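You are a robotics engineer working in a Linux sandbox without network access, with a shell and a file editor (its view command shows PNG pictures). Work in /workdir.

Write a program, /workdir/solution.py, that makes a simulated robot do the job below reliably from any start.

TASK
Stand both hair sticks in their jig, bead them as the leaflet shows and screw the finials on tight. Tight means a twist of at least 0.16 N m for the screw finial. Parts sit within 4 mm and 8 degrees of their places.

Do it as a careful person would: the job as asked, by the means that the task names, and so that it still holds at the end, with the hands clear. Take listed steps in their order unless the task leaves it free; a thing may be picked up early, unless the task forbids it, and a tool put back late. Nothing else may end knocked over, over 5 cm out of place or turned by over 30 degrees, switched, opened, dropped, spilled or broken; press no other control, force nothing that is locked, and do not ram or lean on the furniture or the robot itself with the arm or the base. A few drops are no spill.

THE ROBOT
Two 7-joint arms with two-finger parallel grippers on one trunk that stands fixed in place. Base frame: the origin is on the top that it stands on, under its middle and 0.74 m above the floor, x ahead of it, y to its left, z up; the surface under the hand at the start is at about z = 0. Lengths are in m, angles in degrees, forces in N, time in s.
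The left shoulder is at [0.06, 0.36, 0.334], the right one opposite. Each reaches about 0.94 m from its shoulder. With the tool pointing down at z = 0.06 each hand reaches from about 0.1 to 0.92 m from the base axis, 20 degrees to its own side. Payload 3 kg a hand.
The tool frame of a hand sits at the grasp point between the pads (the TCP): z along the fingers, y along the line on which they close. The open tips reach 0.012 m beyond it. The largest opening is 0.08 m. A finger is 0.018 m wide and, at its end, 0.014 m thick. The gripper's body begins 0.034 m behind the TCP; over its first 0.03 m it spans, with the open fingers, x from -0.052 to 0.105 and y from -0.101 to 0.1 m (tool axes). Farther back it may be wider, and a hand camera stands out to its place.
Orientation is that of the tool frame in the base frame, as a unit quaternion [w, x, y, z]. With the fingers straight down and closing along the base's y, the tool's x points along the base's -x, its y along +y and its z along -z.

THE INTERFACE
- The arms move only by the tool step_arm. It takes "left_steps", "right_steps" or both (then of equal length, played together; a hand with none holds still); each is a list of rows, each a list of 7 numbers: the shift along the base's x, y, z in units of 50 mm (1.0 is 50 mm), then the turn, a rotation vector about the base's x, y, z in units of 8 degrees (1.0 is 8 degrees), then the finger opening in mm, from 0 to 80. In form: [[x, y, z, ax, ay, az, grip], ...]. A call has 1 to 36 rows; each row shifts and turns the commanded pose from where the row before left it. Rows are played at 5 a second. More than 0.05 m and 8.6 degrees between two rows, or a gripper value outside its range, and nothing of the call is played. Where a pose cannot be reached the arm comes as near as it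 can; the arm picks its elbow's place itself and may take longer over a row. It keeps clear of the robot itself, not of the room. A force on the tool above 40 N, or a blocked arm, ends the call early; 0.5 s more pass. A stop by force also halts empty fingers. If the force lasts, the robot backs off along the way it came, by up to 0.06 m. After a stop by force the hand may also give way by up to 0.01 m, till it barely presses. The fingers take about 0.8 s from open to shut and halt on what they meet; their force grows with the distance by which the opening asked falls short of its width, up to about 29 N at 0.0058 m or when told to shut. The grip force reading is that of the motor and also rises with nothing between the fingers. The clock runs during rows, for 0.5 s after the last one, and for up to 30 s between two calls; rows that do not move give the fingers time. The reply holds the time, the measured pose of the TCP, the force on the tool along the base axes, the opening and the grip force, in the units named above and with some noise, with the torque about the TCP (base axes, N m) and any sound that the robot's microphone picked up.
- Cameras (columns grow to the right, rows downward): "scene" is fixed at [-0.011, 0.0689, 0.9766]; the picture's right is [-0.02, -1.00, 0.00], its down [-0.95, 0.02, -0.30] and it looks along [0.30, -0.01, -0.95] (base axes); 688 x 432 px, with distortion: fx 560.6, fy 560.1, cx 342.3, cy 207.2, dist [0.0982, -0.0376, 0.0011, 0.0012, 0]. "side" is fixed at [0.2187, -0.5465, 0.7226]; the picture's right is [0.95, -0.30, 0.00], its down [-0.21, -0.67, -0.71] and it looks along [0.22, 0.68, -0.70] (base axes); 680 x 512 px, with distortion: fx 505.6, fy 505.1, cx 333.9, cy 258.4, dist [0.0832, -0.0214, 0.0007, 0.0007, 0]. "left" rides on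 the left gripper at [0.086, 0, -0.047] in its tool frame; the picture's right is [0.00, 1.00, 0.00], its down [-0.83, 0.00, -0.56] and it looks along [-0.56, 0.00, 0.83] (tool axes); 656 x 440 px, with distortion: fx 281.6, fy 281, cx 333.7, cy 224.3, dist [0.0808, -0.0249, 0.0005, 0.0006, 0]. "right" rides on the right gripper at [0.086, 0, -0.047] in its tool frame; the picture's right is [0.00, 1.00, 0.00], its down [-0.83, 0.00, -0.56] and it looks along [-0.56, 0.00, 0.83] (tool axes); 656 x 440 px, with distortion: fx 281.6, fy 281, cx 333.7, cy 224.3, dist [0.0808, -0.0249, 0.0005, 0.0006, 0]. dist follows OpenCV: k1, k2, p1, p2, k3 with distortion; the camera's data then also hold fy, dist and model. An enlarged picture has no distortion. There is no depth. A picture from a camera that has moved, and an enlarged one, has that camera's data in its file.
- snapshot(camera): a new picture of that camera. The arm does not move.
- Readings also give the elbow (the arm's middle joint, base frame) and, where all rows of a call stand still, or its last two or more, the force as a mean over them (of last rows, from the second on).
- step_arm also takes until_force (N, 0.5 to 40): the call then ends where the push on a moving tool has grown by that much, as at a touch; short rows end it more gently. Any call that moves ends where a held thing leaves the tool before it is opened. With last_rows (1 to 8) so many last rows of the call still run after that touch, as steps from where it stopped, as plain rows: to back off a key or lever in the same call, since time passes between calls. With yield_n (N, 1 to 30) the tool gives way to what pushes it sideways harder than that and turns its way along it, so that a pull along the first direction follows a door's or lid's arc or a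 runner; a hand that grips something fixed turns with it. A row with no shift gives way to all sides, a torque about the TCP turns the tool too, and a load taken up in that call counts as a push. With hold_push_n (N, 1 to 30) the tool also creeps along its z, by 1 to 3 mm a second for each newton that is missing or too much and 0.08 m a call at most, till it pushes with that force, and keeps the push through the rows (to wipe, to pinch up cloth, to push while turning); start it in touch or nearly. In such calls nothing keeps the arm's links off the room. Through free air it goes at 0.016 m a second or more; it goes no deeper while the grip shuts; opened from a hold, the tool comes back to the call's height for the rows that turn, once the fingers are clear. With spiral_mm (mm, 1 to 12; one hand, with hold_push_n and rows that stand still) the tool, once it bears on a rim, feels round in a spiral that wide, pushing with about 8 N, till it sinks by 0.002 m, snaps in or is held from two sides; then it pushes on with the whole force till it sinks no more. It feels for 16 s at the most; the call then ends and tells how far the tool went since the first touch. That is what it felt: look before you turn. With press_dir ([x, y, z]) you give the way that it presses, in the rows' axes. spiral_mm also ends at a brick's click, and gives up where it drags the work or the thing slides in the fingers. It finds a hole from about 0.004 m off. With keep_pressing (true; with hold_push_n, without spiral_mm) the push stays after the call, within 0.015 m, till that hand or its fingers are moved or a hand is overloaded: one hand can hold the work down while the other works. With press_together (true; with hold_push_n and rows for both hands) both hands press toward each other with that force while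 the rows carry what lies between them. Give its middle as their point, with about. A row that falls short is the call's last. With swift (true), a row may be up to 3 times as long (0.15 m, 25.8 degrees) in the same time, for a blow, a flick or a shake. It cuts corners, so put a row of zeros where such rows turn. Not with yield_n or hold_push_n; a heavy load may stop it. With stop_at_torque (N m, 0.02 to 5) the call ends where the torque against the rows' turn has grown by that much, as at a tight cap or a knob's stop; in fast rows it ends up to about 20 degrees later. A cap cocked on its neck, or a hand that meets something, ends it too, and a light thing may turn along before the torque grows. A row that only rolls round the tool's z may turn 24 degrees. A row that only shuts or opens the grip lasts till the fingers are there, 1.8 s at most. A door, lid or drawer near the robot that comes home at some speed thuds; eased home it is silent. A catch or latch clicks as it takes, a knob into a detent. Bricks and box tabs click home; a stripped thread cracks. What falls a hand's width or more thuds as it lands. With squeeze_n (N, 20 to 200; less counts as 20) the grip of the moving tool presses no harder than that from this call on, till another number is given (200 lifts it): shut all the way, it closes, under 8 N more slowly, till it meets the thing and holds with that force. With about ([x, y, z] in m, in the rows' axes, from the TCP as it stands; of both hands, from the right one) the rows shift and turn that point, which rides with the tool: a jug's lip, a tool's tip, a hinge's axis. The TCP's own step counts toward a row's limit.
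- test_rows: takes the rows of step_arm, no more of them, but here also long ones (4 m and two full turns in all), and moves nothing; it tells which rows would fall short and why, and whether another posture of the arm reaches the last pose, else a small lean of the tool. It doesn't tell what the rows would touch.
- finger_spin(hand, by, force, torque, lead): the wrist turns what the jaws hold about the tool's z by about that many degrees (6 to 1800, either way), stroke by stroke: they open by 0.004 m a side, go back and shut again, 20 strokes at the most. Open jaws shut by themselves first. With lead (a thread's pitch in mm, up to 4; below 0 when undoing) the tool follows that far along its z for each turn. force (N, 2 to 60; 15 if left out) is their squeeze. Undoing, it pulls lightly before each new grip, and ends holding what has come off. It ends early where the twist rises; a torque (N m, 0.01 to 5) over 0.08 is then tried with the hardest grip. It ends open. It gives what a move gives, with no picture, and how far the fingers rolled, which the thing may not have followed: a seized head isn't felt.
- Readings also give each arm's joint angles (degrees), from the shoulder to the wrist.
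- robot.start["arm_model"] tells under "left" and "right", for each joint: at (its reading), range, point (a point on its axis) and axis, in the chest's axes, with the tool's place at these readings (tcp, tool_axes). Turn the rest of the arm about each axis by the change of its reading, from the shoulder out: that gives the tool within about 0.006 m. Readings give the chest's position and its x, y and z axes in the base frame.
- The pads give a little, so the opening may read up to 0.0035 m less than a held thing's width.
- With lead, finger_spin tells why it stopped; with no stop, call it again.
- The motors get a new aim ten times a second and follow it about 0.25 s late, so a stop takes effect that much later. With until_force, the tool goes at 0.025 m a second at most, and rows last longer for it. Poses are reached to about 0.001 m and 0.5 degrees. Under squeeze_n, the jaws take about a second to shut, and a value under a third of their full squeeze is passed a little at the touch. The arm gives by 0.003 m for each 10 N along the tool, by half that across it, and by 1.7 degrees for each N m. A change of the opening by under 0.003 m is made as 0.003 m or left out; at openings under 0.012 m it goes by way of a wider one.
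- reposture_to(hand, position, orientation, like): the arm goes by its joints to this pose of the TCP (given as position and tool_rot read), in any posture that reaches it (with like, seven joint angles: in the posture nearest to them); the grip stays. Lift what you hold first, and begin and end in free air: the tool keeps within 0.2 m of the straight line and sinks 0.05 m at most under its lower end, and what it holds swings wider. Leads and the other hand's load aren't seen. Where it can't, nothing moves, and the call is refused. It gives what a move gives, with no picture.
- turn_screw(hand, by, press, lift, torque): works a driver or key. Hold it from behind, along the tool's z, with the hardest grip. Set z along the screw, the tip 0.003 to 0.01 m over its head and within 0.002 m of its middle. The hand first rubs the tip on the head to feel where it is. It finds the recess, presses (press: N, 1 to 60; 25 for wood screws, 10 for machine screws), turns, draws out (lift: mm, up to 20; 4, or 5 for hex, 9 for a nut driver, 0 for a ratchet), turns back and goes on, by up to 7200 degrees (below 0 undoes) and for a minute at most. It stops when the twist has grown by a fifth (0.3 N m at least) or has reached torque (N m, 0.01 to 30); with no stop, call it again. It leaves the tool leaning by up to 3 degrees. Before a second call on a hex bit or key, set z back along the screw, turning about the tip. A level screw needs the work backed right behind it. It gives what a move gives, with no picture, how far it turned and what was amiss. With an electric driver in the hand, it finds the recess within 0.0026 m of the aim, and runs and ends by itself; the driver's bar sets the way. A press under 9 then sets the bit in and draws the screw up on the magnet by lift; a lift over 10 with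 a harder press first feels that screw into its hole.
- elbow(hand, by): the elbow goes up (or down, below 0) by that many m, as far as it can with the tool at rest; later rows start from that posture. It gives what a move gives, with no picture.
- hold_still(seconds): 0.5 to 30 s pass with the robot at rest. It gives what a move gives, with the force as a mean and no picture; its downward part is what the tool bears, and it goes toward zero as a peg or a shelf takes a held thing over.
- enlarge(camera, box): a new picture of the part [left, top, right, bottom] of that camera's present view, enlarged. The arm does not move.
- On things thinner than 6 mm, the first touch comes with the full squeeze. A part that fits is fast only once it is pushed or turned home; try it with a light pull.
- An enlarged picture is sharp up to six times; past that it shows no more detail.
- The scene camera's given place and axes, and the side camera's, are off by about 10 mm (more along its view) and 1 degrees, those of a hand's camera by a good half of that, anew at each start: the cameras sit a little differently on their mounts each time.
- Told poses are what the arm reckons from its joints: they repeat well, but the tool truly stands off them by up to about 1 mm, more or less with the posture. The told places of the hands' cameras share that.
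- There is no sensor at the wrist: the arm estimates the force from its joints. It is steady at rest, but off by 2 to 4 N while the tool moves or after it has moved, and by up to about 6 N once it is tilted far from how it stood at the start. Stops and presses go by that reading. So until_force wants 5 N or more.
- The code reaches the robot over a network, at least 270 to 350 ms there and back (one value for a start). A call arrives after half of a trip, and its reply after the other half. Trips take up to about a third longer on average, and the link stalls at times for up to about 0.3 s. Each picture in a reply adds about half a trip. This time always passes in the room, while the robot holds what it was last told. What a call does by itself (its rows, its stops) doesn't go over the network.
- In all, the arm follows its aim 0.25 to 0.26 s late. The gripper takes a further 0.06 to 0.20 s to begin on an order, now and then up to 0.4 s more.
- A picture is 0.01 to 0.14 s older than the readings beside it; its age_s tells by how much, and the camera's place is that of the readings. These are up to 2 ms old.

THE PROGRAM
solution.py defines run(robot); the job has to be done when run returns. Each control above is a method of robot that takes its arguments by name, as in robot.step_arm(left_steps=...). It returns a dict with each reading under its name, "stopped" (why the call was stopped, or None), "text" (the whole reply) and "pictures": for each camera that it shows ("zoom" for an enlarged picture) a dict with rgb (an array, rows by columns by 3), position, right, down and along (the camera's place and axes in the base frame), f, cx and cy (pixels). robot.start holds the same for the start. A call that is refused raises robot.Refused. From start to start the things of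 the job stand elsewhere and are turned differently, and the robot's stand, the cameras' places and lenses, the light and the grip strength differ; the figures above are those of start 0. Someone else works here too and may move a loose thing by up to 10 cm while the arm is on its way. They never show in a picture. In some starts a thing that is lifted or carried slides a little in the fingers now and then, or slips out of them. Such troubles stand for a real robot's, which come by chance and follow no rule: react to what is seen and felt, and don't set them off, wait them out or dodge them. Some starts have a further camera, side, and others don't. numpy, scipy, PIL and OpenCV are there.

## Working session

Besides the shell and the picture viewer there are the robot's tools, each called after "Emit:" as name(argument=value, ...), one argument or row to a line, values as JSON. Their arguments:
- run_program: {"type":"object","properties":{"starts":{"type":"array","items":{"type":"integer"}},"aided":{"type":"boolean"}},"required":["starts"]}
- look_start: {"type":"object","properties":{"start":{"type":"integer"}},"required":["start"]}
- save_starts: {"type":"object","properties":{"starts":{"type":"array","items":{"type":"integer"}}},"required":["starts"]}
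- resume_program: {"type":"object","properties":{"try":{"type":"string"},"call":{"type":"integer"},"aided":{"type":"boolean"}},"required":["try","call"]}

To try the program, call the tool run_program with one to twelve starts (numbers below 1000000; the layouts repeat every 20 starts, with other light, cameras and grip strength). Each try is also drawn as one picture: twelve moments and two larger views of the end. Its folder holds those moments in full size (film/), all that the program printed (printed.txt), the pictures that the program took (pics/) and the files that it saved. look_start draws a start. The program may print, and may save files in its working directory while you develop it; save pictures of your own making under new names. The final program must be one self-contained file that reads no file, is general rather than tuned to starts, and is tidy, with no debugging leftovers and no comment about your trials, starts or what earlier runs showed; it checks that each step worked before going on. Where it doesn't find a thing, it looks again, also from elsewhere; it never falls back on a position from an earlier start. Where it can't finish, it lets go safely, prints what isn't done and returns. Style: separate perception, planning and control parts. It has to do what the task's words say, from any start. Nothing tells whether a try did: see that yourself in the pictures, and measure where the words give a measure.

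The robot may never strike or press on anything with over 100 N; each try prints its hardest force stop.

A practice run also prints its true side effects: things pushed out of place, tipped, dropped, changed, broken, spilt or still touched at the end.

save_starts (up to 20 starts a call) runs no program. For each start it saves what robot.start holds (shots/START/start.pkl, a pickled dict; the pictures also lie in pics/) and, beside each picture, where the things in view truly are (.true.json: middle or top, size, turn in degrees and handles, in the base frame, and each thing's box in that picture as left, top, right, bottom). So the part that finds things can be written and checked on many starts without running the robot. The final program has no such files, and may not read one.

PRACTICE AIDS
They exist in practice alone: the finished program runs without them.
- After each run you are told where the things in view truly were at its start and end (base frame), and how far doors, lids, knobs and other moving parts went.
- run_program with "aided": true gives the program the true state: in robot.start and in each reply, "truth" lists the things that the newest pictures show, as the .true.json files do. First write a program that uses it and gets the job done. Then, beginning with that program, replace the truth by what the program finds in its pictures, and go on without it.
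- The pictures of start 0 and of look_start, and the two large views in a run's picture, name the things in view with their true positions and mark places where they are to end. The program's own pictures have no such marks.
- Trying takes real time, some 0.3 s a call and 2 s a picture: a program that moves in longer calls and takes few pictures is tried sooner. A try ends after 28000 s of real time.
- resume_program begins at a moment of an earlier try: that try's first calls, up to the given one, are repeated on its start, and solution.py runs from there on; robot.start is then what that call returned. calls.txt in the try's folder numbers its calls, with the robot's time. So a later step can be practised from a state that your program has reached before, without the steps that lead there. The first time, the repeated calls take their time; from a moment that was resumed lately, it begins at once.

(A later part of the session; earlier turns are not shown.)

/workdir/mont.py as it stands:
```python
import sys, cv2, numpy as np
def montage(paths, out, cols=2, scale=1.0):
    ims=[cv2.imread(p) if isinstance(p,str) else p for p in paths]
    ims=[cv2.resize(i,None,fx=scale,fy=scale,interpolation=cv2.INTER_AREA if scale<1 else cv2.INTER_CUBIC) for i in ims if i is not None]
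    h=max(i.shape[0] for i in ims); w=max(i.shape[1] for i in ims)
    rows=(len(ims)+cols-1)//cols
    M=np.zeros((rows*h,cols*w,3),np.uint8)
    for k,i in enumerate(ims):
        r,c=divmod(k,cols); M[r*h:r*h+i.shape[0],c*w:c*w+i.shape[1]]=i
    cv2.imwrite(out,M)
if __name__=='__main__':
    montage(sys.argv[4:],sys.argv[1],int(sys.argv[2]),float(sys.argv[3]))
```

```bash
                    room.put_box(f"peg {k}", Pose(peg * (1, 1, 0)), (-0.004, -0.004, 0), (0.004, 0.004, PIN_HEIGHT))
        if rest:
            room.put_box("rest", rest, (-0.075, -0.05, 0), (0.075, 0.05, REST_HEIGHT))
            for x in RAILS:
                room.put_box(f"rail {x}", rest, (x - RAIL_WIDTH / 2, -0.05, 0), (x + RAIL_WIDTH / 2, 0.05, RAIL_HEIGHT))
        for k, (part, pose) in enumerate(self.parts):
            if pose.gap(taken)[0] > 5 * MM:
                half = part.width / 2
                room.put_box(f"part {k}", pose, (-half, -half, 0), (half, half, part.height))
        for k, stick in enumerate(self.sticks):
            if stick.gap(taken)[0] > 5 * MM:
                room.put_box(f"stick {k}", stick, (-0.005, -0.005, 0), (0.005, 0.005, STICK_LENGTH))
        return room

    def free_space(self, points):
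        """How far points on the table are from all that is known to be there."""
        room = self.details(Pose(UP)).without("table")
        feet = np.array([(0.04, 0.36, 0), (0.04, -0.36, 0)])
        return np.minimum(room.distance(points + 5 * MM * UP), cdist(points, feet).min(1) - 0.11)
E
cat > src/j_ways.py <<'E'


# ======================================================================================
# Planning: ways to look at things, to take them and to put them in place
# ======================================================================================

HEADINGS = range(0, 360, 30)
OPEN = 30

# Where a stick may be held, how far the hand leans over its rod, and what speaks against that.
STANDING_GRASPS = [(135 * MM, 30, 0.0), (165 * MM, 30, 0.2), (135 * MM, 15, 0.2), (165 * MM, 15, 0.3),
                   (165 * MM, 0, 0.2), (76 * MM, 30, 0.0)]
FETCHING_GRASPS = [(76 * MM, 0, 0.0), (76 * MM, 15, 0.1), (45 * MM, 0, 0.3), (45 * MM, 15, 0.4)]


@dataclass
class Way:
    """Poses for one hand to follow, with its posture at the first and what speaks against it all."""
    side: str
    poses: list
    joints: np.ndarray
    cost: float


def cheapest(ways):
    return min((way for way in ways if way and way.cost < BARRED), key=lambda way: way.cost, default=None)


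def finger_points(opening):
    """Points all over the two fingers, in the tool's frame."""
    pad = itertools.product(np.linspace(-9, 9, 5), np.linspace(0, 14, 4), (11.5, 4, -4))
    stem = itertools.product((-10, 0, 10), (8, 16, 24), (-14, -24))
    points = np.array([*pad, *stem]) + (0, opening / 2, 0)
    return np.r_[points, points * (1, -1, 1)] * MM


def with_room(tool, details, depths, opening=OPEN):
    """The tool drawn back by the least of the depths at which its open fingers touch nothing."""
    for depth in depths:
        pose = tool @ Pose(-UP * depth * MM)
        if details.distance(pose(finger_points(opening))).min() > 1 * MM:
            return pose
    return None


def heading_of(direction):
    return float(np.degrees(np.arctan2(direction[1], direction[0])))


def viewpoint(point, distance, heading, elevation):
    """The tool's pose whose camera looks down at a point; past 90 degrees the hand is upside down."""
    tool = tool_pose(ORIGIN, heading, 55.8 - elevation)
    camera = tool @ TOLD_MOUNT
    return tool.shifted(point - distance * camera.z - camera.p)


def side_by_side(tool, apart):
    return [tool.shifted(side * apart / 2 * tool.y) for side in (-1, 1)]


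def stick_grasp(stick, along, lean, details):
    """The tool's pose that takes a lying stick with the camera over its blade, or None."""
    across = unit(np.cross(UP, stick.z))
    level = Pose(stick(UP * along), np.array([stick.z, across, np.cross(stick.z, across)]).T)
    return with_room(level @ tool_pose(ORIGIN, 0, -lean), details, (7, 8, 9) if lean == 15 else (2.5, 6.5, 7.5, 8.5))


def part_grasps(part, pose, lean, details):
    """The tool's poses that take a part by its sides."""
    upright = abs(pose.z[2]) > 0.97
    headings = HEADINGS if upright else heading_of(pose.z) + np.array([0, 180])
    least = {"spacer bead": 6, "finial": 3}.get(part.kind, 4)
    tools = [with_room(tool_pose(pose(part.middle), heading, -lean), details, np.arange(least, 9.5), opening=OPEN)
             for heading in headings]
    return [tool for tool in tools if tool]


def orbit(tool, centre, degrees, step=15.0):
    """The poses of a tool that turns clockwise about the vertical through a point."""
    angles = np.linspace(0, degrees, int(np.ceil(abs(degrees) / step - 1e-6)) + 1)
    return [tool.turned(turn(UP, -angle), centre) for angle in angles]


class Ways:
    """Plans ways for the hands, from the newest readings and what is known of the bench."""

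    def __init__(self, planner, bench, readings):
        self.planner, self.bench, self.readings = planner, bench, readings

    def joints(self, side):
        return np.array(self.readings[side + "_joint angles"], float)

    def rate(self, side, options, extra=0.0, other_joints=Planner.RESTING):
        if not len(options):
            return []
        choices = self.planner.rate(side, options, self.joints(side), other_joints)
        return [Way(side, poses, choice.joints, choice.cost + more)
                for poses, choice, more in zip(options, choices, np.broadcast_to(extra, len(options)))]

    def best(self, side, options, extra=0.0):
        return cheapest(self.rate(side, options, extra))

    def change(self, side):
        """What it costs to park the other arm first."""
        return 0.4 * (abs(self.joints(OTHER[side]) - Planner.RESTING).max() > 8)

    def to_look(self, point, distance, elevations=(90, 70), apart=0.08, sides=SIDES):
        """Two places side by side, from which either hand sees a point."""
        ways = []
        for side in sides:
            tools = [viewpoint(point, distance, heading, elevation) for heading in HEADINGS for elevation in elevations]
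            options = [side_by_side(tool, apart) for tool in tools
                       if self.planner.sees(side, tool, [point], Planner.RESTING)]
            ways.append(self.best(side, options, self.change(side)))
        return cheapest(ways)

    def to_watch(self, side, slot, other_way):
        """Two places from which a hand sees the other one's stick over its slot, best along the jig."""
        other = self.planner.arms[OTHER[side]]
        postures = [self.joints(OTHER[side])]
        for pose in other_way.poses[1:]:
            postures += list(other.solve(pose.p, pose.rot, postures[-1])[0])
        marks = slot.p + np.outer((0.003, 0.03, 0.06), UP)
        options, extra = [], []
        for heading, elevation, distance in itertools.product(range(10, 360, 20), (32, 47, 130, 145), (0.26, 0.34)):
            poses = side_by_side(viewpoint(marks[1], distance, heading, elevation), 0.09)
            if all(self.planner.sees(side, pose, marks, postures[:2]) for pose in poses):
                options.append(poses)
                extra.append(2 * np.cos(np.radians(heading)) ** 2 + 3 * distance)
        return cheapest(self.rate(side, options, extra, np.array(postures)))

    def to_take(self, side, grasps, extra=0.0, hover=0.09):
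        return self.rate(side, [[tool.shifted(UP * hover), tool] for tool in grasps], extra)

    def to_stand(self, side, held, slot):
        """From over a slot down into it and away from the stick again."""
        options = []
        for yaw in (0, 180):
            tool = slot @ Pose.flat(0, 0, yaw) @ held.inverse()
            home = tool.shifted(-UP * SLOT_DEPTH)
            options.append([tool.shifted(UP * 0.025), tool, home, home.shifted(-0.035 * home.z)])
        return self.best(side, options)

    def stick_takes(self, sticks, grasps):
        """All ways to take one of the sticks, the best first, each with its stick and grasp."""
        found = []
        for side in SIDES:
            choices = [(stick, grasp, stick_grasp(stick, *grasp[:2], details))
                       for stick, details in ((stick, self.bench.details(stick)) for stick in sticks) for grasp in grasps]
            choices = [choice for choice in choices if choice[2]]
            ways = self.to_take(side, [tool for *_, tool in choices], [grasp[2] for _, grasp, _ in choices])
            found += [(way, stick, grasp) for way, (stick, grasp, _) in zip(ways, choices) if way.cost < BARRED]
        return sorted(found, key=lambda take: take[0].cost)

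    def to_take_for_standing(self, sticks, slot):
        """The way, the stick and the grasp that best get a stick into the slot, or None."""
        best, least, standing = None, 7.0, {}
        for way, stick, grasp in self.stick_takes(sticks, STANDING_GRASPS):
            if way.cost > least:
                break
            held = way.poses[-1].inverse() @ stick
            key = way.side, grasp, abs(held.x[1]) > 0.7
            if key not in standing:
                standing[key] = self.to_stand(way.side, held, slot)
            if standing[key] and way.cost + standing[key].cost < least:
                best, least = (way, stick, grasp), way.cost + standing[key].cost
        return best

    def free_spots(self, near):
        """Points of the bare table, those with more room and nearer by first."""
        jig = self.bench.places["jig"].p
        spots = area_points(0.44, 0.8, 0.0, 0.04) + (0.4, jig[1], 0)
        worth = np.minimum(self.bench.free_space(spots), 0.1) - 0.1 * np.linalg.norm(spots - near * (1, 1, 0), axis=1)
        return spots[np.argsort(-worth)]

    def to_lay_for_standing(self, side, held, slot):
        """A way to lay a stick on the table where it can be taken anew and stood."""
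        lying = [Pose.flat(*spot[:2], yaw, 7 * MM) @ Pose(-0.11 * EX, np.array([EY, UP, EX]).T)
                 for spot in self.free_spots(slot.p)[:24] for yaw in range(0, 360, 45)]
        lying = [stick for stick in lying
                 if self.bench.free_space(stick(np.outer(np.linspace(0, 0.2, 9), UP)) * (1, 1, 0)).min() > 0.035]
        upright = Pose.flat(0, 0, 0 if abs(held.x[1]) > 0.7 else 90)
        flips = [upright, upright @ Pose.flat(0, 0, 180)]
        tools = [min((stick @ flip @ held.inverse() for flip in flips), key=lambda tool: tool.z[2]) for stick in lying]
        ways = sorted(zip(self.to_take(side, tools), lying), key=lambda pair: pair[0].cost)
        ways = [(way, stick) for way, stick in ways if way.cost < 3][:30]
        take = self.to_take_for_standing([stick for _, stick in ways], slot)
        return next((way for way, stick in ways if take and stick is take[1]), None)

    def to_lay(self, side, cargo):
        """A way to put something on the table just as it was taken."""
        tools = [Pose(spot + UP * 0.015, turn(UP, yaw) @ cargo.grasp.rot)
                 for spot in self.free_spots(cargo.grasp.p)[:8] for yaw in range(0, 360, 60)]
        reach = [self.bench.free_space(stick_ends(tool @ cargo.held) * (1, 1, 0)).min() for tool in tools]
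        return cheapest(self.to_take(side, tools, 20 * np.clip(0.05 - np.array(reach), 0, None)))

    def over_rod(self, held, tip):
        """The tool's poses that put a held part's foot on a rod's tip."""
        return [Pose(tip.p, turn(UP, heading)) @ held.inverse() for heading in HEADINGS]

    def to_thread(self, side, held, tip):
        """Two places to look at a rod's tip from, then onto the tip and down the rod."""
        options = [[*side_by_side(tool.shifted(UP * 0.025), 0.05), tool, tool.shifted(UP * (tip.p[2] - 0.022 - tool.p[2]))]
                   for tool in self.over_rod(held, tip)]
        return self.best(side, options)

    def to_screw(self, side, held, tip):
        """Two places to look at a rod's tip from, then onto the tip and round it as far as may be."""
        ways = []
        for span in (240, 180, 120, 90, 60):
            options = [[*side_by_side(tool.shifted(UP * 0.025), 0.05), *orbit(tool.shifted(-UP * 0.005), tip.p, span, 30)]
                       for tool in self.over_rod(held, tip)]
            ways.append(self.best(side, options, 120 / span))
            if ways[-1] and ways[-1].cost < 2.5:
                break
        return cheapest(ways)

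    def to_take_part(self, part, pose, tip):
        """The best way to take a part such that it can be brought onto a rod."""
        details = self.bench.details(pose)
        onward = self.to_screw if part is FINIAL else self.to_thread
        ways = []
        for lean in (0, 12, 20, 28):
            grasps = part_grasps(part, pose, lean, details)
            for side in sorted(SIDES, key=self.change):
                take = cheapest(self.to_take(side, grasps, self.change(side) + lean / 20, hover=0.035))
                rest = take and onward(side, take.poses[-1].inverse() @ pose, tip)
                if rest:
                    take.cost += rest.cost
                    ways.append(take)
                    if take.cost < 3.5:
                        return take
        return cheapest(ways)
E
cat > src/m_job.py <<'E'


# ======================================================================================
# Control: looking round
# ======================================================================================

class Scout:
    """Moves the hands to look at things, and enters what they see in the bench."""

    def __init__(self, robot, hands, ways):
        self.robot, self.hands, self.ways, self.bench = robot, hands, ways, ways.bench
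        self.fixed = [name for name in robot.start["pictures"] if name not in SIDES]

    def start(self, way):
        """Parks the other arm and brings a way's own to its first pose."""
        if way is None:
            raise Trouble("neither arm can reach there")
        self.hands[OTHER[way.side]].park()
        self.hands[way.side].go(way)
        return self.hands[way.side]

    def fixed_views(self):
        return [View(self.robot.snapshot(camera=name)["pictures"][name]) for name in self.fixed]

    def overviews(self):
        """Lists of views of the whole table, each from other places than the last."""
        for hand in self.hands.values():
            hand.park()
        yield [hand.eye.look() for hand in self.hands.values()]
        yield self.fixed_views()
        for y in (0.0, 0.35, -0.25, 0.7):
            way = self.ways.to_look(np.array([0.33, y, 0.0]), 0.5, (90, 75))
            if way:
                yield [self.start(way).eye.look()] + self.fixed_views()

    def survey(self, names):
        """Finds the larger things; views of the hands count for more, as their cameras' places are known."""
        wanted = list(names)
        for views in self.overviews():
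            for name in list(wanted):
                found = max((hit for view in views for hit in search(view, name)), key=lambda hit: hit[0], default=None)
                if found and (name != "jig" or found[0] > 0.87):
                    self.bench.place(name, level_jig(found[1]) if name == "jig" else found[1])
                    wanted.remove(name)
            if not wanted:
                return
        if set(wanted) - {"rest"} - set(self.bench.places):
            raise Trouble("cannot find the " + " or the ".join(wanted))

    def measure_jig(self):
        jig = self.bench.places["jig"]
        for elevations in ((70, 56), (90, 45), (62, 80)):
            way = self.ways.to_look(jig.p, 0.22, elevations, apart=0.1)
            views, = self.start(way).look_twice(way, (jig(JIG_SHAPE.points), 20 * MM))
            fit = find_jig(views, jig)
            if fit.support > 0.75:
                return self.bench.place("jig", fit.pose)
        raise Trouble("cannot make out the jig")

    def areas(self, *first):
        """Where to look for a loose thing: at the given points first, then all round the jig."""
        jig = self.bench.places["jig"].p * (1, 1, 0)
        tiles = [jig + (x, y, 0) for y in (0.0, 0.22, -0.22, 0.42) for x in (0.08, -0.12, 0.26)]
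        return [*first, *sorted(tiles, key=lambda tile: np.linalg.norm(tile - first[0]))]

    def find_sticks(self, *first):
        """Finds at least one lying stick."""
        self.bench.sticks = []
        for area in self.areas(*first):
            way = self.ways.to_look(area * (1, 1, 0), 0.3)
            if way is None:
                continue
            hand = self.start(way)
            view = hand.eye.look()
            for _, rest in search(view, "rest", area, 0.2)[:1]:
                self.bench.place("rest", rest)
            flats = [flat for score, flat in search(view, "stick", area, 0.22) if score > 0.72][:4]
            regions = [(flat(np.array([(-0.13, 0, 0.015), (0.13, 0, 0.015)])), 15 * MM) for flat in flats]
            for flat, views in zip(flats, hand.look_twice(way, *regions)):
                fit = find_lying_stick(views, flat)
                known = any(np.linalg.norm(stick(STICK_MIDDLE) - fit.pose(STICK_MIDDLE)) < 0.01 for stick in self.bench.sticks)
                if fit.support > 0.6 and not known:
                    self.bench.sticks.append(fit.pose)
            if self.bench.sticks:
                return
        raise Trouble("cannot find a stick")

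    def read_board(self):
        """Finds the bead board and what stands on its pegs."""
        for elevations in ((75, 62), (90,), (55, 68)):
            board = self.bench.places["board"]
            hand = self.start(self.ways.to_look(board.p, 0.26, elevations, apart=0.0))
            found = search(hand.eye.look(), "board", board.p, 0.2)
            if found and found[0][1].gap(board)[0] < 0.04:
                board = found[0][1]
                self.bench.place("board", board)
                view = hand.eye.zoom(board(PEGS), 22 * MM)
                found = [identify(view, board @ Pose(peg)) for peg in PEGS]
                self.bench.parts = [(part, fit.pose) for part, fit in filter(None, found)]
                return
            if found:
                self.bench.place("board", found[0][1])
            else:
                self.survey(["board"])
        raise Trouble("cannot make out the bead board")

    def find_part(self, part):
        """The pose of a loose part."""
        for look in (None, self.read_board):
            if look:
                look()
            for known, pose in self.bench.parts:
                if known == part:
                    return pose
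        raise Trouble(f"cannot find a {part}")


def level_jig(flat):
    return Pose.flat(*flat.p[:2], flat.yaw % 180, JIG_HEIGHT)


# ======================================================================================
# Control: the steps of the job
# ======================================================================================

class Job:
    """Does the steps, each with its own check, and tries again after a trouble."""

    TRIES = 6

    def __init__(self, robot):
        readings = dict(robot.start)
        planner = Planner(robot.start)
        self.hands = {side: Hand(robot, side, readings, planner) for side in SIDES}
        self.bench = Bench(planner.room)
        self.ways = Ways(planner, self.bench, readings)
        self.scout = Scout(robot, self.hands, self.ways)

    def steps(self):
        """The name and the doing of each step, in order."""
        yield "look at the bench", self.prepare
        for name in SLOTS:
            yield f"stand the {name} stick", partial(self.stand_stick, name)
        for name, part in BEADING:
            yield f"thread a {part} on the {name} stick", partial(self.thread_bead, name, part)
        for name in SLOTS:
            yield f"screw a finial on the {name} stick", partial(self.fit_finial, name)

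    def attempt(self, title, step):
        """Whether a step was done in the end."""
        for _ in range(self.TRIES):
            try:
                step()
                return True
            except Trouble as trouble:
                print(f"Trouble at '{title}': {trouble}")
                self.clear_hands()
        return False

    def clear_hands(self):
        """Frees the hands from the work, puts down what they hold and parks them."""
        for act in (self.back_off, self.put_away, Hand.park):
            for hand in sorted(self.hands.values(), key=lambda hand: hand.cargo is not None):
                try:
                    act(hand)
                except Trouble as trouble:
                    print(f"Trouble at clearing the hands: {trouble}")
        self.bench.sticks, self.bench.parts = [], []

    def back_off(self, hand):
        if hand.parked:
            return
        if hand.cargo is None and hand.opening < OPEN - 4:
            hand.release(OPEN)
        if hand.pose.p[2] < 0.27:
            hand.aim = hand.pose
            hand.rise(min(0.27 - hand.pose.p[2], 0.08), stride=0.01)

    def put_away(self, hand):
        if hand.cargo:
            self.lay_down(self.ways.to_lay(hand.side, hand.cargo))

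    def lay_down(self, way):
        hand = self.scout.start(way)
        hand.reach(way.poses[1].shifted(UP * 0.02))
        hand.glide(way.poses[1].shifted(-UP * 0.012), stride=0.003, until_force=6)
        hand.rise(0.5 * MM)
        hand.release(hand.opening + 12)
        hand.rise(0.08)

    def prepare(self):
        for hand in self.hands.values():
            hand.rise(max(0.42 - hand.pose.p[2], 0))
        for hand in self.hands.values():
            hand.park()
            for lean in (0, 25, -25):
                if not hand.eye.calibrated:
                    hand.travel(Planner.RESTING + (0, 0, 0, 0, 0, lean, 0))
                    hand.calibrate()
        self.scout.survey(["leaflet", "jig", "board", "rest"])
        self.scout.measure_jig()

    # ---------------------------------------------------------------- sticks

    def stand_stick(self, name):
        slot = self.bench.slot(name)
        if not self.bench.sticks:
            self.scout.find_sticks(self.bench.places.get("rest", slot).p)
        take = self.ways.to_take_for_standing(self.bench.sticks, slot)
        if take is None:
            self.move_stick(slot)
            take = self.ways.to_take_for_standing(self.bench.sticks, slot)
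        if take is None:
            raise Trouble("no hand can stand a stick from where it lies")
        hand = self.take_stick(*take)
        self.insert_stick(hand, name)

    def move_stick(self, slot):
        """Lays a stick where there is room to take it the right way."""
        takes = self.ways.stick_takes(self.bench.sticks, FETCHING_GRASPS)
        if not takes:
            raise Trouble("no hand can take a stick from where it lies")
        hand = self.take_stick(*takes[0])
        way = self.ways.to_lay_for_standing(hand.side, hand.cargo.held, slot)
        if way is None:
            raise Trouble("there is no room to lay the stick down")
        middle = (way.poses[1] @ hand.cargo.held)(STICK_MIDDLE)
        self.lay_down(way)
        self.scout.find_sticks(middle)

    def take_stick(self, way, stick, grasp):
        hand = self.hands[way.side]
        hand.set_grip(OPEN)
        self.scout.start(way)
        view = hand.eye.zoom(stick_ends(stick), 10 * MM)
        fit = find([view], STICK_SHAPE, stick, ((0, 3, 0.7), (1, 3, 0.7), (2, 3, 1)), 0.6, (1, 1, 1, 0.3, 0.3, FIXED), STICK_MIDDLE)
        if fit.support < 0.55:
            raise Trouble("the stick is no longer where it lay")
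        shift = (fit.pose(STICK_MIDDLE) - stick(STICK_MIDDLE)) * (1, 1, 0)
        tool = way.poses[-1].shifted(shift)
        hand.reach(tool.shifted(UP * 0.025))
        if hand.glide(tool, stride=0.005, until_force=7) and hand.pose.p[2] > tool.p[2] + 2 * MM:
            raise Trouble("the fingers met something on their way to the stick")
        self.bench.sticks.remove(stick)
        width = 4 * MM if grasp[0] > COLLAR_TOP else (8 if abs(stick.x[2]) < 0.7 else 5) * MM
        hand.take(stick.shifted(shift), width)
        hand.load = np.array([(*hand.cargo.held(UP * z), 0.008) for z in np.linspace(0, STICK_LENGTH, 13)])
        hand.reach(hand.aim.shifted(UP * 0.015), stride=0.005)
        hand.rise(0.1)
        hand.check_cargo()
        return hand

    def insert_stick(self, hand, name):
        """Lowers a stick into its slot while the other hand's camera watches the tip."""
        slot, watcher = self.bench.slot(name), self.hands[OTHER[hand.side]]
        way = self.ways.to_stand(hand.side, hand.cargo.held, slot)
        self.scout.start(way)
        watch = self.ways.to_watch(watcher.side, slot, way)
        self.bench.reserve(name, 0.08)
        try:
            watcher.set_grip(80)
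            watcher.go(watch)
            for miss in (0, 0, 0, 0.8, -0.8, 1.6, -1.6, 0):
                mouth = self.aim_stick(hand, watcher, watch, name)
                if mouth and self.lower_stick(hand, mouth.shifted(miss * MM * slot.y)):
                    break
            else:
                raise Trouble("the stick does not go into its slot")
        except Trouble:
            self.bench.room.solids.pop(name + " stick")
            raise
        self.bench.reserve(name)
        hand.release(OPEN)
        away = hand.aim.shifted(-0.035 * hand.aim.z)
        hand.reach(away, away.shifted(UP * 0.05), stride=0.015)
        self.check_standing(watcher, watch, name)
        watcher.park()

    def aim_stick(self, hand, watcher, watch, name):
        """Measures the held stick and its slot. Returns the slot, or None while the stick must be righted."""
        hand.check_cargo()
        slot, jig, stick = self.bench.slot(name), self.bench.places["jig"], hand.pose @ hand.cargo.held
        wide, close = watcher.look_twice(watch, (np.r_[stick(np.outer((0, COLLAR_TOP), UP)), [slot.p]], 30 * MM),
                                         (np.array([stick.p, slot.p]), 12 * MM))
        pivot = UP * (stick.inverse()(hand.pose.p))[2]
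        seen, mouth = find_hanging_stick(wide, close, stick, pivot), find_slot(wide, close, jig, SLOTS[name])
        if seen.support < 0.45 or mouth.support < 0.5:
            raise Trouble("cannot make out the stick over its slot")
        hand.cargo.held = hand.pose.inverse() @ seen.pose
        upright = Pose(mouth.pose.p, turn_onto(seen.pose.z, UP) @ seen.pose.rot)
        upright = upright.turned(turn(UP, wrap(slot.yaw - upright.yaw, 180)))
        hand.reach(upright.shifted(UP * 5 * MM) @ hand.cargo.held.inverse(), stride=0.012, rest=2)
        return upright if angle_between(seen.pose.z, UP) < 3 else None

    def lower_stick(self, hand, mouth):
        """Whether the stick went down to the bottom of its slot; if not, it is raised again."""
        tool = mouth @ hand.cargo.held.inverse()
        hand.glide(tool.shifted(UP * 3 * MM), tool.shifted(-UP * 8 * MM), stride=0.002, until_force=6)
        for force in (8, 14):
            hand.check_cargo()
            if 5 * MM < tool.p[2] - hand.pose.p[2] < SLOT_DEPTH - 3 * MM:
                hand.glide(tool.shifted(-UP * (SLOT_DEPTH + 6 * MM)), stride=0.004, until_force=force)
        if tool.p[2] - hand.pose.p[2] > SLOT_DEPTH - 3 * MM:
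            return True
        hand.reach(tool.shifted(UP * 8 * MM), stride=0.008, rest=2)
        return False

    def check_standing(self, watcher, watch, name):
        stood = self.bench.slot(name).shifted(-UP * SLOT_DEPTH)
        views, = watcher.look_twice(watch, (stood(np.outer((SLOT_DEPTH, STICK_LENGTH), UP)), 12 * MM))
        fit = find(views, STOOD_SHAPE, stood, ((0, 4, 1), (1, 4, 1), (2, 8, 1)), 0.7, (2, 2, 2, 1, 1, 5), UP * COLLAR_TOP)
        if fit.support < 0.4 or abs(fit.pose.p[2] - stood.p[2]) > 4 * MM:
            raise Trouble("the stick does not stand in its slot")
        self.bench.tips[name] = Pose(fit.pose(UP * STICK_LENGTH))

    # ---------------------------------------------------------------- beads

    def take_part(self, part, name):
        pose = self.scout.find_part(part)
        way = self.ways.to_take_part(part, pose, self.bench.tips[name])
        if way is None:
            raise Trouble(f"no hand can take the {part}")
        hand = self.hands[way.side]
        if abs(hand.opening - OPEN) > 3:
            hand.set_grip(OPEN)
        self.scout.start(way)
        fit = find_part([hand.eye.zoom(pose(part.middle), 13 * MM)], part, pose, (4, 4, 0.3))
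        if fit.support < 0.55:
            raise Trouble(f"the {part} is no longer where it stood")
        tool = way.poses[-1].shifted(fit.pose(part.middle) - pose(part.middle))
        if hand.glide(tool.shifted(UP * 0.025), tool, stride=0.005, until_force=8) and hand.pose.p[2] > tool.p[2] + 2 * MM:
            raise Trouble(f"the fingers met something on their way to the {part}")
        self.bench.parts = [entry for entry in self.bench.parts if entry[1] is not pose]
        hand.take(Pose(fit.pose.p, turn(UP, fit.pose.yaw if part is FINIAL else 0)), part.width)
        lifted = hand.aim.shifted(UP * 0.012)
        hand.reach(hand.aim.shifted(UP * 0.004), hand.aim.shifted(UP * 0.008), lifted, lifted.shifted(UP * 0.06))
        hand.check_cargo()
        hand.cargo.held = squared(hand.cargo.held)
        return hand

    def set_on_rod(self, hand, part, name, way, depth):
        """Brings a held part onto a rod's tip and at least so far down. Returns the tool's pose on the tip."""
        self.scout.start(way)
        looks = Way(way.side, way.poses[:2], way.joints, 0.0)
        for miss in (ORIGIN, ORIGIN, EX, -EX, EY, -EY):
            views, = hand.look_twice(looks, (self.bench.tips[name].p - 4 * MM * UP, 8 * MM))
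            tip = find_rod_tip(views, self.bench.tips[name], self.bench.bare(name))
            hand.check_cargo()
            held = find_held_part(hand.eye.zoom((hand.pose @ hand.cargo.held)(part.middle), 15 * MM), part, hand.cargo.held)
            if tip.support < 0.4 or held.support < 0.45:
                raise Trouble(f"cannot make out the {part} and the rod's tip")
            self.bench.tips[name], hand.cargo.held = tip.pose, held.pose
            tool = way.poses[2].turned(turn_onto((way.poses[2] @ held.pose).z, UP))
            tool = tool.shifted(tip.pose.p + 1.2 * MM * miss - tool(held.pose.p))
            hand.reach(tool.shifted(UP * 0.012), tool.shifted(UP * 3 * MM), stride=0.02, rest=2)
            hand.glide(tool.shifted(-UP * 7 * MM), stride=0.002, until_force=5)
            hand.check_cargo()
            if tool.p[2] - hand.pose.p[2] > depth:
                return tool
            hand.rise(0.025)
        raise Trouble(f"the {part} does not go onto the rod")

    def thread_bead(self, name, part):
        hand = self.take_part(part, name)
        way = self.ways.to_thread(hand.side, hand.cargo.held, self.bench.tips[name])
        tool = self.set_on_rod(hand, part, name, way, 5 * MM)
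        lowest = max(way.poses[-1].p[2], tool.p[2] - self.bench.bare(name) + 2 * MM)
        hand.glide(tool.shifted(UP * (lowest - tool.p[2])), stride=0.005, until_force=7)
        hand.release(OPEN)
        hand.reach(tool.shifted(UP * 0.03), rest=2)
        if not self.sits(hand, name, part):
            raise Trouble(f"the {part} does not sit on the stick")
        self.bench.beads[name].append(part)

    def sits(self, hand, name, part):
        """Whether a part is seen next above a stick's beads."""
        slot, tip = self.bench.slot(name), self.bench.tips[name]
        foot = Pose(tip.p + unit(slot.p - tip.p) * self.bench.bare(name))
        fit = find_part([hand.eye.zoom(foot(part.middle), 14 * MM)], part, foot, (3, 3, 0.5))
        return fit.support > 0.4

    # ---------------------------------------------------------------- finials

    def fit_finial(self, name):
        hand = self.take_part(FINIAL, name)
        way = self.ways.to_screw(hand.side, hand.cargo.held, self.bench.tips[name])
        tool = self.set_on_rod(hand, FINIAL, name, way, 1.5 * MM)
        centre = hand.pose(hand.cargo.held.p)
        shift = np.clip((self.bench.slot(name).p - centre) * (1, 1, 0), -2 * MM, 2 * MM)
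        start = Pose(hand.pose.p + shift, tool.rot)
        self.bench.reserve(name, 0.013)
        hand.cargo = None
        Screwing(hand, start, centre + shift, 30.0 * (len(way.poses) - 3)).run()
        hand.release(OPEN)
        hand.rise(0.04, rest=2)
        if not self.sits(hand, name, FINIAL):
            raise Trouble("the finial does not sit on the beads")


def squared(held):
    """A round part's pose in the tool's frame, turned about its bore so that its y lies along the tool's."""
    across = held.inverse().rot @ EY
    return held @ Pose.flat(0, 0, heading_of(across) - 90)


class Screwing:
    """Turns a finial down its rod, stroke by stroke, till the twist tells that it is tight."""

    PLAY = 21.0

    def __init__(self, hand, start, centre, span):
        self.hand, self.start, self.centre, self.span = hand, start, centre, span
        self.angle = self.turned = 0.0
        self.idle, self.twists = [], []

    def path(self, angle, lead):
        """Poses from the present angle to another, sinking with the thread if `lead`."""
        sunk = self.start.turned(turn(UP, -self.angle), self.centre).shifted(-UP * THREAD_PITCH * self.turned / 360)
        poses = orbit(sunk, self.centre, angle - self.angle)[1:]
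        sink = lead * THREAD_PITCH * (angle - self.angle) / 360
        return [pose.shifted(-UP * sink * (k + 1) / len(poses)) for k, pose in enumerate(poses)]

    def drive(self, angle, **options):
        poses = self.path(angle, True)
        stopped = self.hand.glide(*poses, **options)
        if stopped and "torque" not in stopped:
            raise Trouble(f"the turning was stopped: {stopped}")
        if stopped:
            now = -heading_of(self.hand.pose.rot @ self.start.rot.T @ EX)
            angle = self.angle + wrap(now - (self.angle + angle) / 2) + (angle - self.angle) / 2
        self.turned += angle - self.angle
        self.angle = angle
        return self.hand.twist - (np.median(self.idle) if self.idle else 0.0)

    def regrip(self):
        self.hand.set_grip(OPEN - 2)
        self.hand.reach(*self.path(0.0, False), swing=15, swift=True, rest=2)
        self.angle = 0.0
        self.hand.set_grip(0)
        if not 15 < self.hand.opening < 21:
            raise Trouble("the finial is not between the fingers")
        self.idle.append(self.hand.twist)

    def level(self):
        """The twist that the last small steps took: the mean of their higher half."""
        return float(np.mean(np.sort(self.twists[-8:])[-4:])) if len(self.twists) >= 8 else 0.0

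    def run(self):
        self.hand.reach(self.start)
        self.idle.append(self.hand.twist)
        twist = 0.0
        while not (twist > TIGHT and self.angle >= self.PLAY and self.level() > (0.24 if len(self.twists) < 30 else 0.2)):
            if self.turned > 11 * 360 or len(self.twists) > 60:
                raise Trouble("the finial does not come tight")
            if self.angle > self.span - 4:
                self.regrip()
            if self.turned > 4 * 360 and (twist > 0.1 or self.level() > 0.12 or 0 < len(self.twists) % 8 < 3):
                twist = self.drive(min(self.angle + 10, self.span), swing=4)
                self.twists.append(twist)
            else:
                twist = self.drive(self.span, swing=15, swift=True, stop_at_torque=0.15)
        self.hand.reach(*self.path(self.angle - self.PLAY, False), swing=4, rest=2)


def run(robot):
    job = Job(robot)
    steps = list(job.steps())
    while steps and job.attempt(*steps[0]):
        steps.pop(0)
    job.clear_hands()
    print("Not done: " + "; ".join(title for title, _ in steps) if steps else "Both hair sticks are done.")
E
python3 - <<'E'
s=open('src/a_head.py').read().replace("import cached_property","import cached_property, partial"); open('src/a_head.py','w').write(s)
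s=open('src/g_shapes.py').read().replace("BLADE_SHAPE = Solid","STOOD_SHAPE = Solid(blade_section(56, 7.8) + blade_section(109, 7.8), COLLAR, ROD)\nBLADE_SHAPE = Solid"); open('src/g_shapes.py','w').write(s)
E
cat > exp/trace.py <<'E'
import pickle as _pk, sys as _sys, time as _time, traceback as _tb
_LOG=open('trace.txt','w'); _DATA=[]; _ST={'t':0.,'n':0}
def _log(*a): print(f"[{_ST['n']:3d} {_ST['t']:6.1f}]",*a,file=_LOG,flush=True)
def _f(p): return '('+' '.join(f'{v*1000:.1f}' for v in p)+')'
class _Rec:
    def __init__(s,r): s._r=r; s.start=r.start; s.Refused=r.Refused
    def __getattr__(s,n):
        f=getattr(s._r,n)
        def g(**kw):
            _ST['n']+=1
            try: out=f(**kw)
            except s.Refused as e: _log('REFUSED',n,e); raise
            _ST['t']=out.get('time',_ST['t'])
            if n in('step_arm','reposture_to'):
                side=kw.get('hand') or ('left' if 'left_steps' in kw else 'right')
                extra=[l[:160] for l in out['text'].split('\n') if not l.startswith(('left_','right_','chest','time','left joints','right joints'))]
                who=[f.name for f in _tb.extract_stack()[:-1] if f.name not in('call','play','glide','reach','rise','go','start','g','w')][-2:]
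                _log(' .',side[0],n[:4],'/'.join(who),_f(out[side+'_position']),'g%.1f'%(out[side+'_grip_width']*1000),'F',out[side+'_wrist_force'],'Mz',out[side+'_moment'][2],*extra)
            if out.get('truth'): _ST['truth']=out['truth']; _DATA.append(('truth',_ST['n'],out['truth']))
            return out
        return g
_placed=Eye.placed
def _pl(self,picture):
    v=_placed(self,picture); v.n=_ST['n']; _DATA.append(('view',v.n,self.hand.side,(v.pose.p,v.pose.rot),(v.tool.p,v.tool.rot),v.boxes)); return v
Eye.placed=_pl
def _desc(r):
    if isinstance(r,Fit): return f'sup {r.support:.2f} p {_f(r.pose.p)} z {np.round(r.pose.z,3)} yaw {r.pose.yaw:.1f}'
    if isinstance(r,Way): return f'way {r.side} cost {r.cost:.2f} n {len(r.poses)} p {_f(r.poses[0].p)} z {np.round(r.poses[0].z,2)} j {np.round(r.joints)}'
    if isinstance(r,Pose): return _f(r.p)+f' yaw {r.yaw:.1f}'
    if isinstance(r,(tuple,list)): return '; '.join(_desc(x) for x in r[:5])
    if isinstance(r,View): return f'#{getattr(r,"n","?")}'
    if isinstance(r,float): return f'{r:.3f}'
    return str(r)
def _watch(owner,name,show=True):
    f=getattr(owner,name) if isinstance(owner,type) else owner[name]
    def w(*a,**k):
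        t=_time.process_time(); r=f(*a,**k)
        views=[v.n for x in a for v in (x if isinstance(x,list) else [x]) if isinstance(v,View) and hasattr(v,'n')]
        tags=[str(x) for x in a if isinstance(x,(str,Part))]
        poses=[(x.p,x.rot) for x in a if isinstance(x,Pose)]
        if isinstance(r,Fit): _DATA.append(('fit',_ST['n'],name,views,tags,poses,(r.pose.p,r.pose.rot),r.support))
        if show and _sys._getframe(1).f_code.co_name not in('identify','<listcomp>','find_held_part','find_part','find_slot','find_rod_tip','find_hanging_stick','to_take_part','to_take_for_standing'): _log(name,*tags,views or '',_desc(r),f'{_time.process_time()-t:.1f}s')
        return r
    setattr(owner,name,w) if isinstance(owner,type) else owner.__setitem__(name,w)
for _n in [n for n in list(globals()) if n.startswith('find') or n=='search']: _watch(globals(),_n)
for _n in [n for n in vars(Ways) if n.startswith('to_') and n!='to_take']: _watch(Ways,_n)
_watch(Eye,'settle_mount'); _watch(Screwing,'drive')
_rb=Scout.read_board
def _rb2(self): _rb(self); _log('board',[str(p) for p,_ in self.bench.parts])
Scout.read_board=_rb2
_print=print
def print(*a,**k):
    if 'file' in k: return _print(*a,**k)
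    _print(f"[{_ST['n']} {_ST['t']:.0f}s]",*a,**k); _log('PRINT',*a)
_att=Job.attempt
def _att2(self,title,step): _log('=====',title); return _att(self,title,step)
Job.attempt=_att2
_run=run
def run(robot):
    t=_time.time()
    try: _run(_Rec(robot))
    finally: _pk.dump(_DATA,open('data.pkl','wb')); _print(f'real {_time.time()-t:.0f}s cpu {_time.process_time():.0f}s')
E
python3 build.py trace && python3 -c "
import solution" && rm -f trace.txt; python3 - <<'E'
from dev import *
import time
JXY=pickle.load(open('tmp/jigxy.pkl','rb'))
def ways(s):
    st=load_start(s); pl=Planner(st); L=true_layout(s); b=Bench(pl.room)
    b.place('jig',Pose.flat(JXY[s][0]+.006,JXY[s][1],90,.066))
    for n in('leaflet','board','rest'): b.place(n,L[n])
    b.sticks=[L['rest']@Pose((-75.5 * MM, y, 25 * MM), np.array([EY, UP, EX]).T) for y in (-25 * MM, 25 * MM)]
    return Ways(pl,b,{x+'_joint angles':pl.RESTING.copy() for x in SIDES})
open('tmp/w.py','w').write(open('/dev/stdin').read() if 0 else '')
for s in (2,5,6):
    w=ways(s); b=w.bench
    for name in SLOTS:
        t=time.time(); take=w.to_take_for_standing(b.sticks,b.slot(name))
        if take is None:
            way,st,g=w.stick_takes(b.sticks,FETCHING_GRASPS)[0]; b.sticks.remove(st); held=way.poses[-1].inverse()@st
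            lay=w.to_lay_for_standing(way.side,held,b.slot(name)); st=lay.poses[1]@held; b.sticks.append(st); print(' lay',way.side,g,round(way.cost,1),round(lay.cost,1),st(STICK_MIDDLE),st.z)
            take=w.to_take_for_standing(b.sticks,b.slot(name))
        way,st,g=take; b.sticks.remove(st); put=w.to_stand(way.side,way.poses[-1].inverse()@st,b.slot(name))
        w.readings[way.side+'_joint angles']=put.joints
        wa=w.to_watch(OTHER[way.side],b.slot(name),put); c=wa.poses[0]@TOLD_MOUNT
        print(s,name,way.side,g,round(way.cost,1),round(put.cost,1),'watch',round(wa.cost,1),c.z,round(time.time()-t,1))
        w.readings[way.side+'_joint angles']=Planner.RESTING; b.reserve(name); b.tips[name]=Pose(b.slot(name).p+UP*.129)
    for name in SLOTS:
      for part in (BEADING[0][1],FINIAL):
        t=time.time(); pose=b.places['board']@Pose(PEGS[4]); way=w.to_take_part(part,pose,b.tips[name]); on=(w.to_screw if part is FINIAL else w.to_thread)(way.side,way.poses[-1].inverse()@pose,b.tips[name])
        print('  ',name,part,way.side,round(way.cost,1),'lean',round(angle_between(way.poses[0].z,-UP)),len(on.poses),round(on.cost,1),round(time.time()-t,1))
E
```

```text
2 right left (0.135, 30, 0.0) 0.4 0.3 watch 1.5 [-0.2801  0.7696 -0.5739] 3.2
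2 left left (0.135, 15, 0.2) 0.8 0.3 watch 1.6 [-0.2801  0.7696 -0.5739] 3.2
   right red round bead left 3.3 lean 0 4 1.3 0.8
   right gold finial left 2.7 lean 0 11 0.7 2.0
   left red round bead left 3.4 lean 0 4 1.5 0.8
   left gold finial left 3.0 lean 0 11 1.0 2.0Traceback (most recent call last):
  File "<stdin>", line 17, in <module>
AttributeError: 'NoneType' object has no attribute 'poses'
```

```bash
cd /workdir && ls && wc -l src/*.py exp/*.py && cat build.py dev.py
```

```text
build.py
dev.py
exp
meas.py
mont.py
pics
runs
shots
solution.py
src
start0
tmp
    14 src/a_head.py
   104 src/b_geometry.py
    67 src/c_kit.py
   113 src/d_view.py
   140 src/e_search.py
   113 src/f_fit.py
   122 src/g_shapes.py
    65 src/ga_eye.py
   107 src/gb_find.py
   137 src/h_arm.py
   124 src/i_planner.py
    74 src/ib_bench.py
   233 src/j_ways.py
   183 src/k_control.py
   471 src/m_job.py
    30 exp/base.py
    37 exp/e1.py
    23 exp/e2.py
    26 exp/e3.py
    15 exp/e4.py
    70 exp/e5.py
    29 exp/e6.py
   121 exp/e7.py
    41 exp/rec.py
    62 exp/trace.py
  2521 total
import sys,glob
parts=[open(f).read() for f in sorted(glob.glob('/workdir/src/*.py'))]
parts+=['\n\n'+open(f'/workdir/exp/{n}.py').read() for n in sys.argv[1:]]
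open('/workdir/solution.py','w').write(''.join(parts))
import glob, os, pickle, cv2, numpy as np
_ns=globals()
for f in sorted(glob.glob('/workdir/src/*.py')):
    exec(compile(open(f).read(),f,'exec'),_ns)
from mont import montage
def bgr(rgb): return cv2.cvtColor(np.ascontiguousarray(rgb),cv2.COLOR_RGB2BGR)
def load_start(s): return pickle.load(open(f'/workdir/shots/{s}/start.pkl','rb'))
np.set_printoptions(precision=4,suppress=True,linewidth=160)
import json
def truth(s):
    T={}
    for f in glob.glob(f'/workdir/shots/{s}/pics/*.true.json'):
        for t in json.load(open(f))['things']: T[(t['name'],tuple(t['centre']))]=t
    return list(T.values())
def true_layout(s):
    T=truth(s); out={}
    st=[t for t in T if t['name']=='hair stick']
    yaw=st[0]['yaw']-90; c=np.mean([t['centre'] for t in st],0)
    out['rest']=Pose.flat(c[0],c[1],yaw)@Pose((-0.0165,0,0))
    f=[t for t in T if t['name']=='screw finial']; b=[t for t in T if t['name']=='barrel bead']
    yaw=b[0]['yaw']; P=[t['centre'] for t in T if t['name']=='round bead']
    c=np.mean(P,0)+turn(UP,yaw)@np.array([0.0125,0,0]); out['board']=Pose.flat(c[0],c[1],yaw)
    l=[t for t in T if t['name']=='leaflet'][0]; out['leaflet']=Pose.flat(l['centre'][0],l['centre'][1],l['yaw'])@Pose((0,-.0965,0))
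    return out
```

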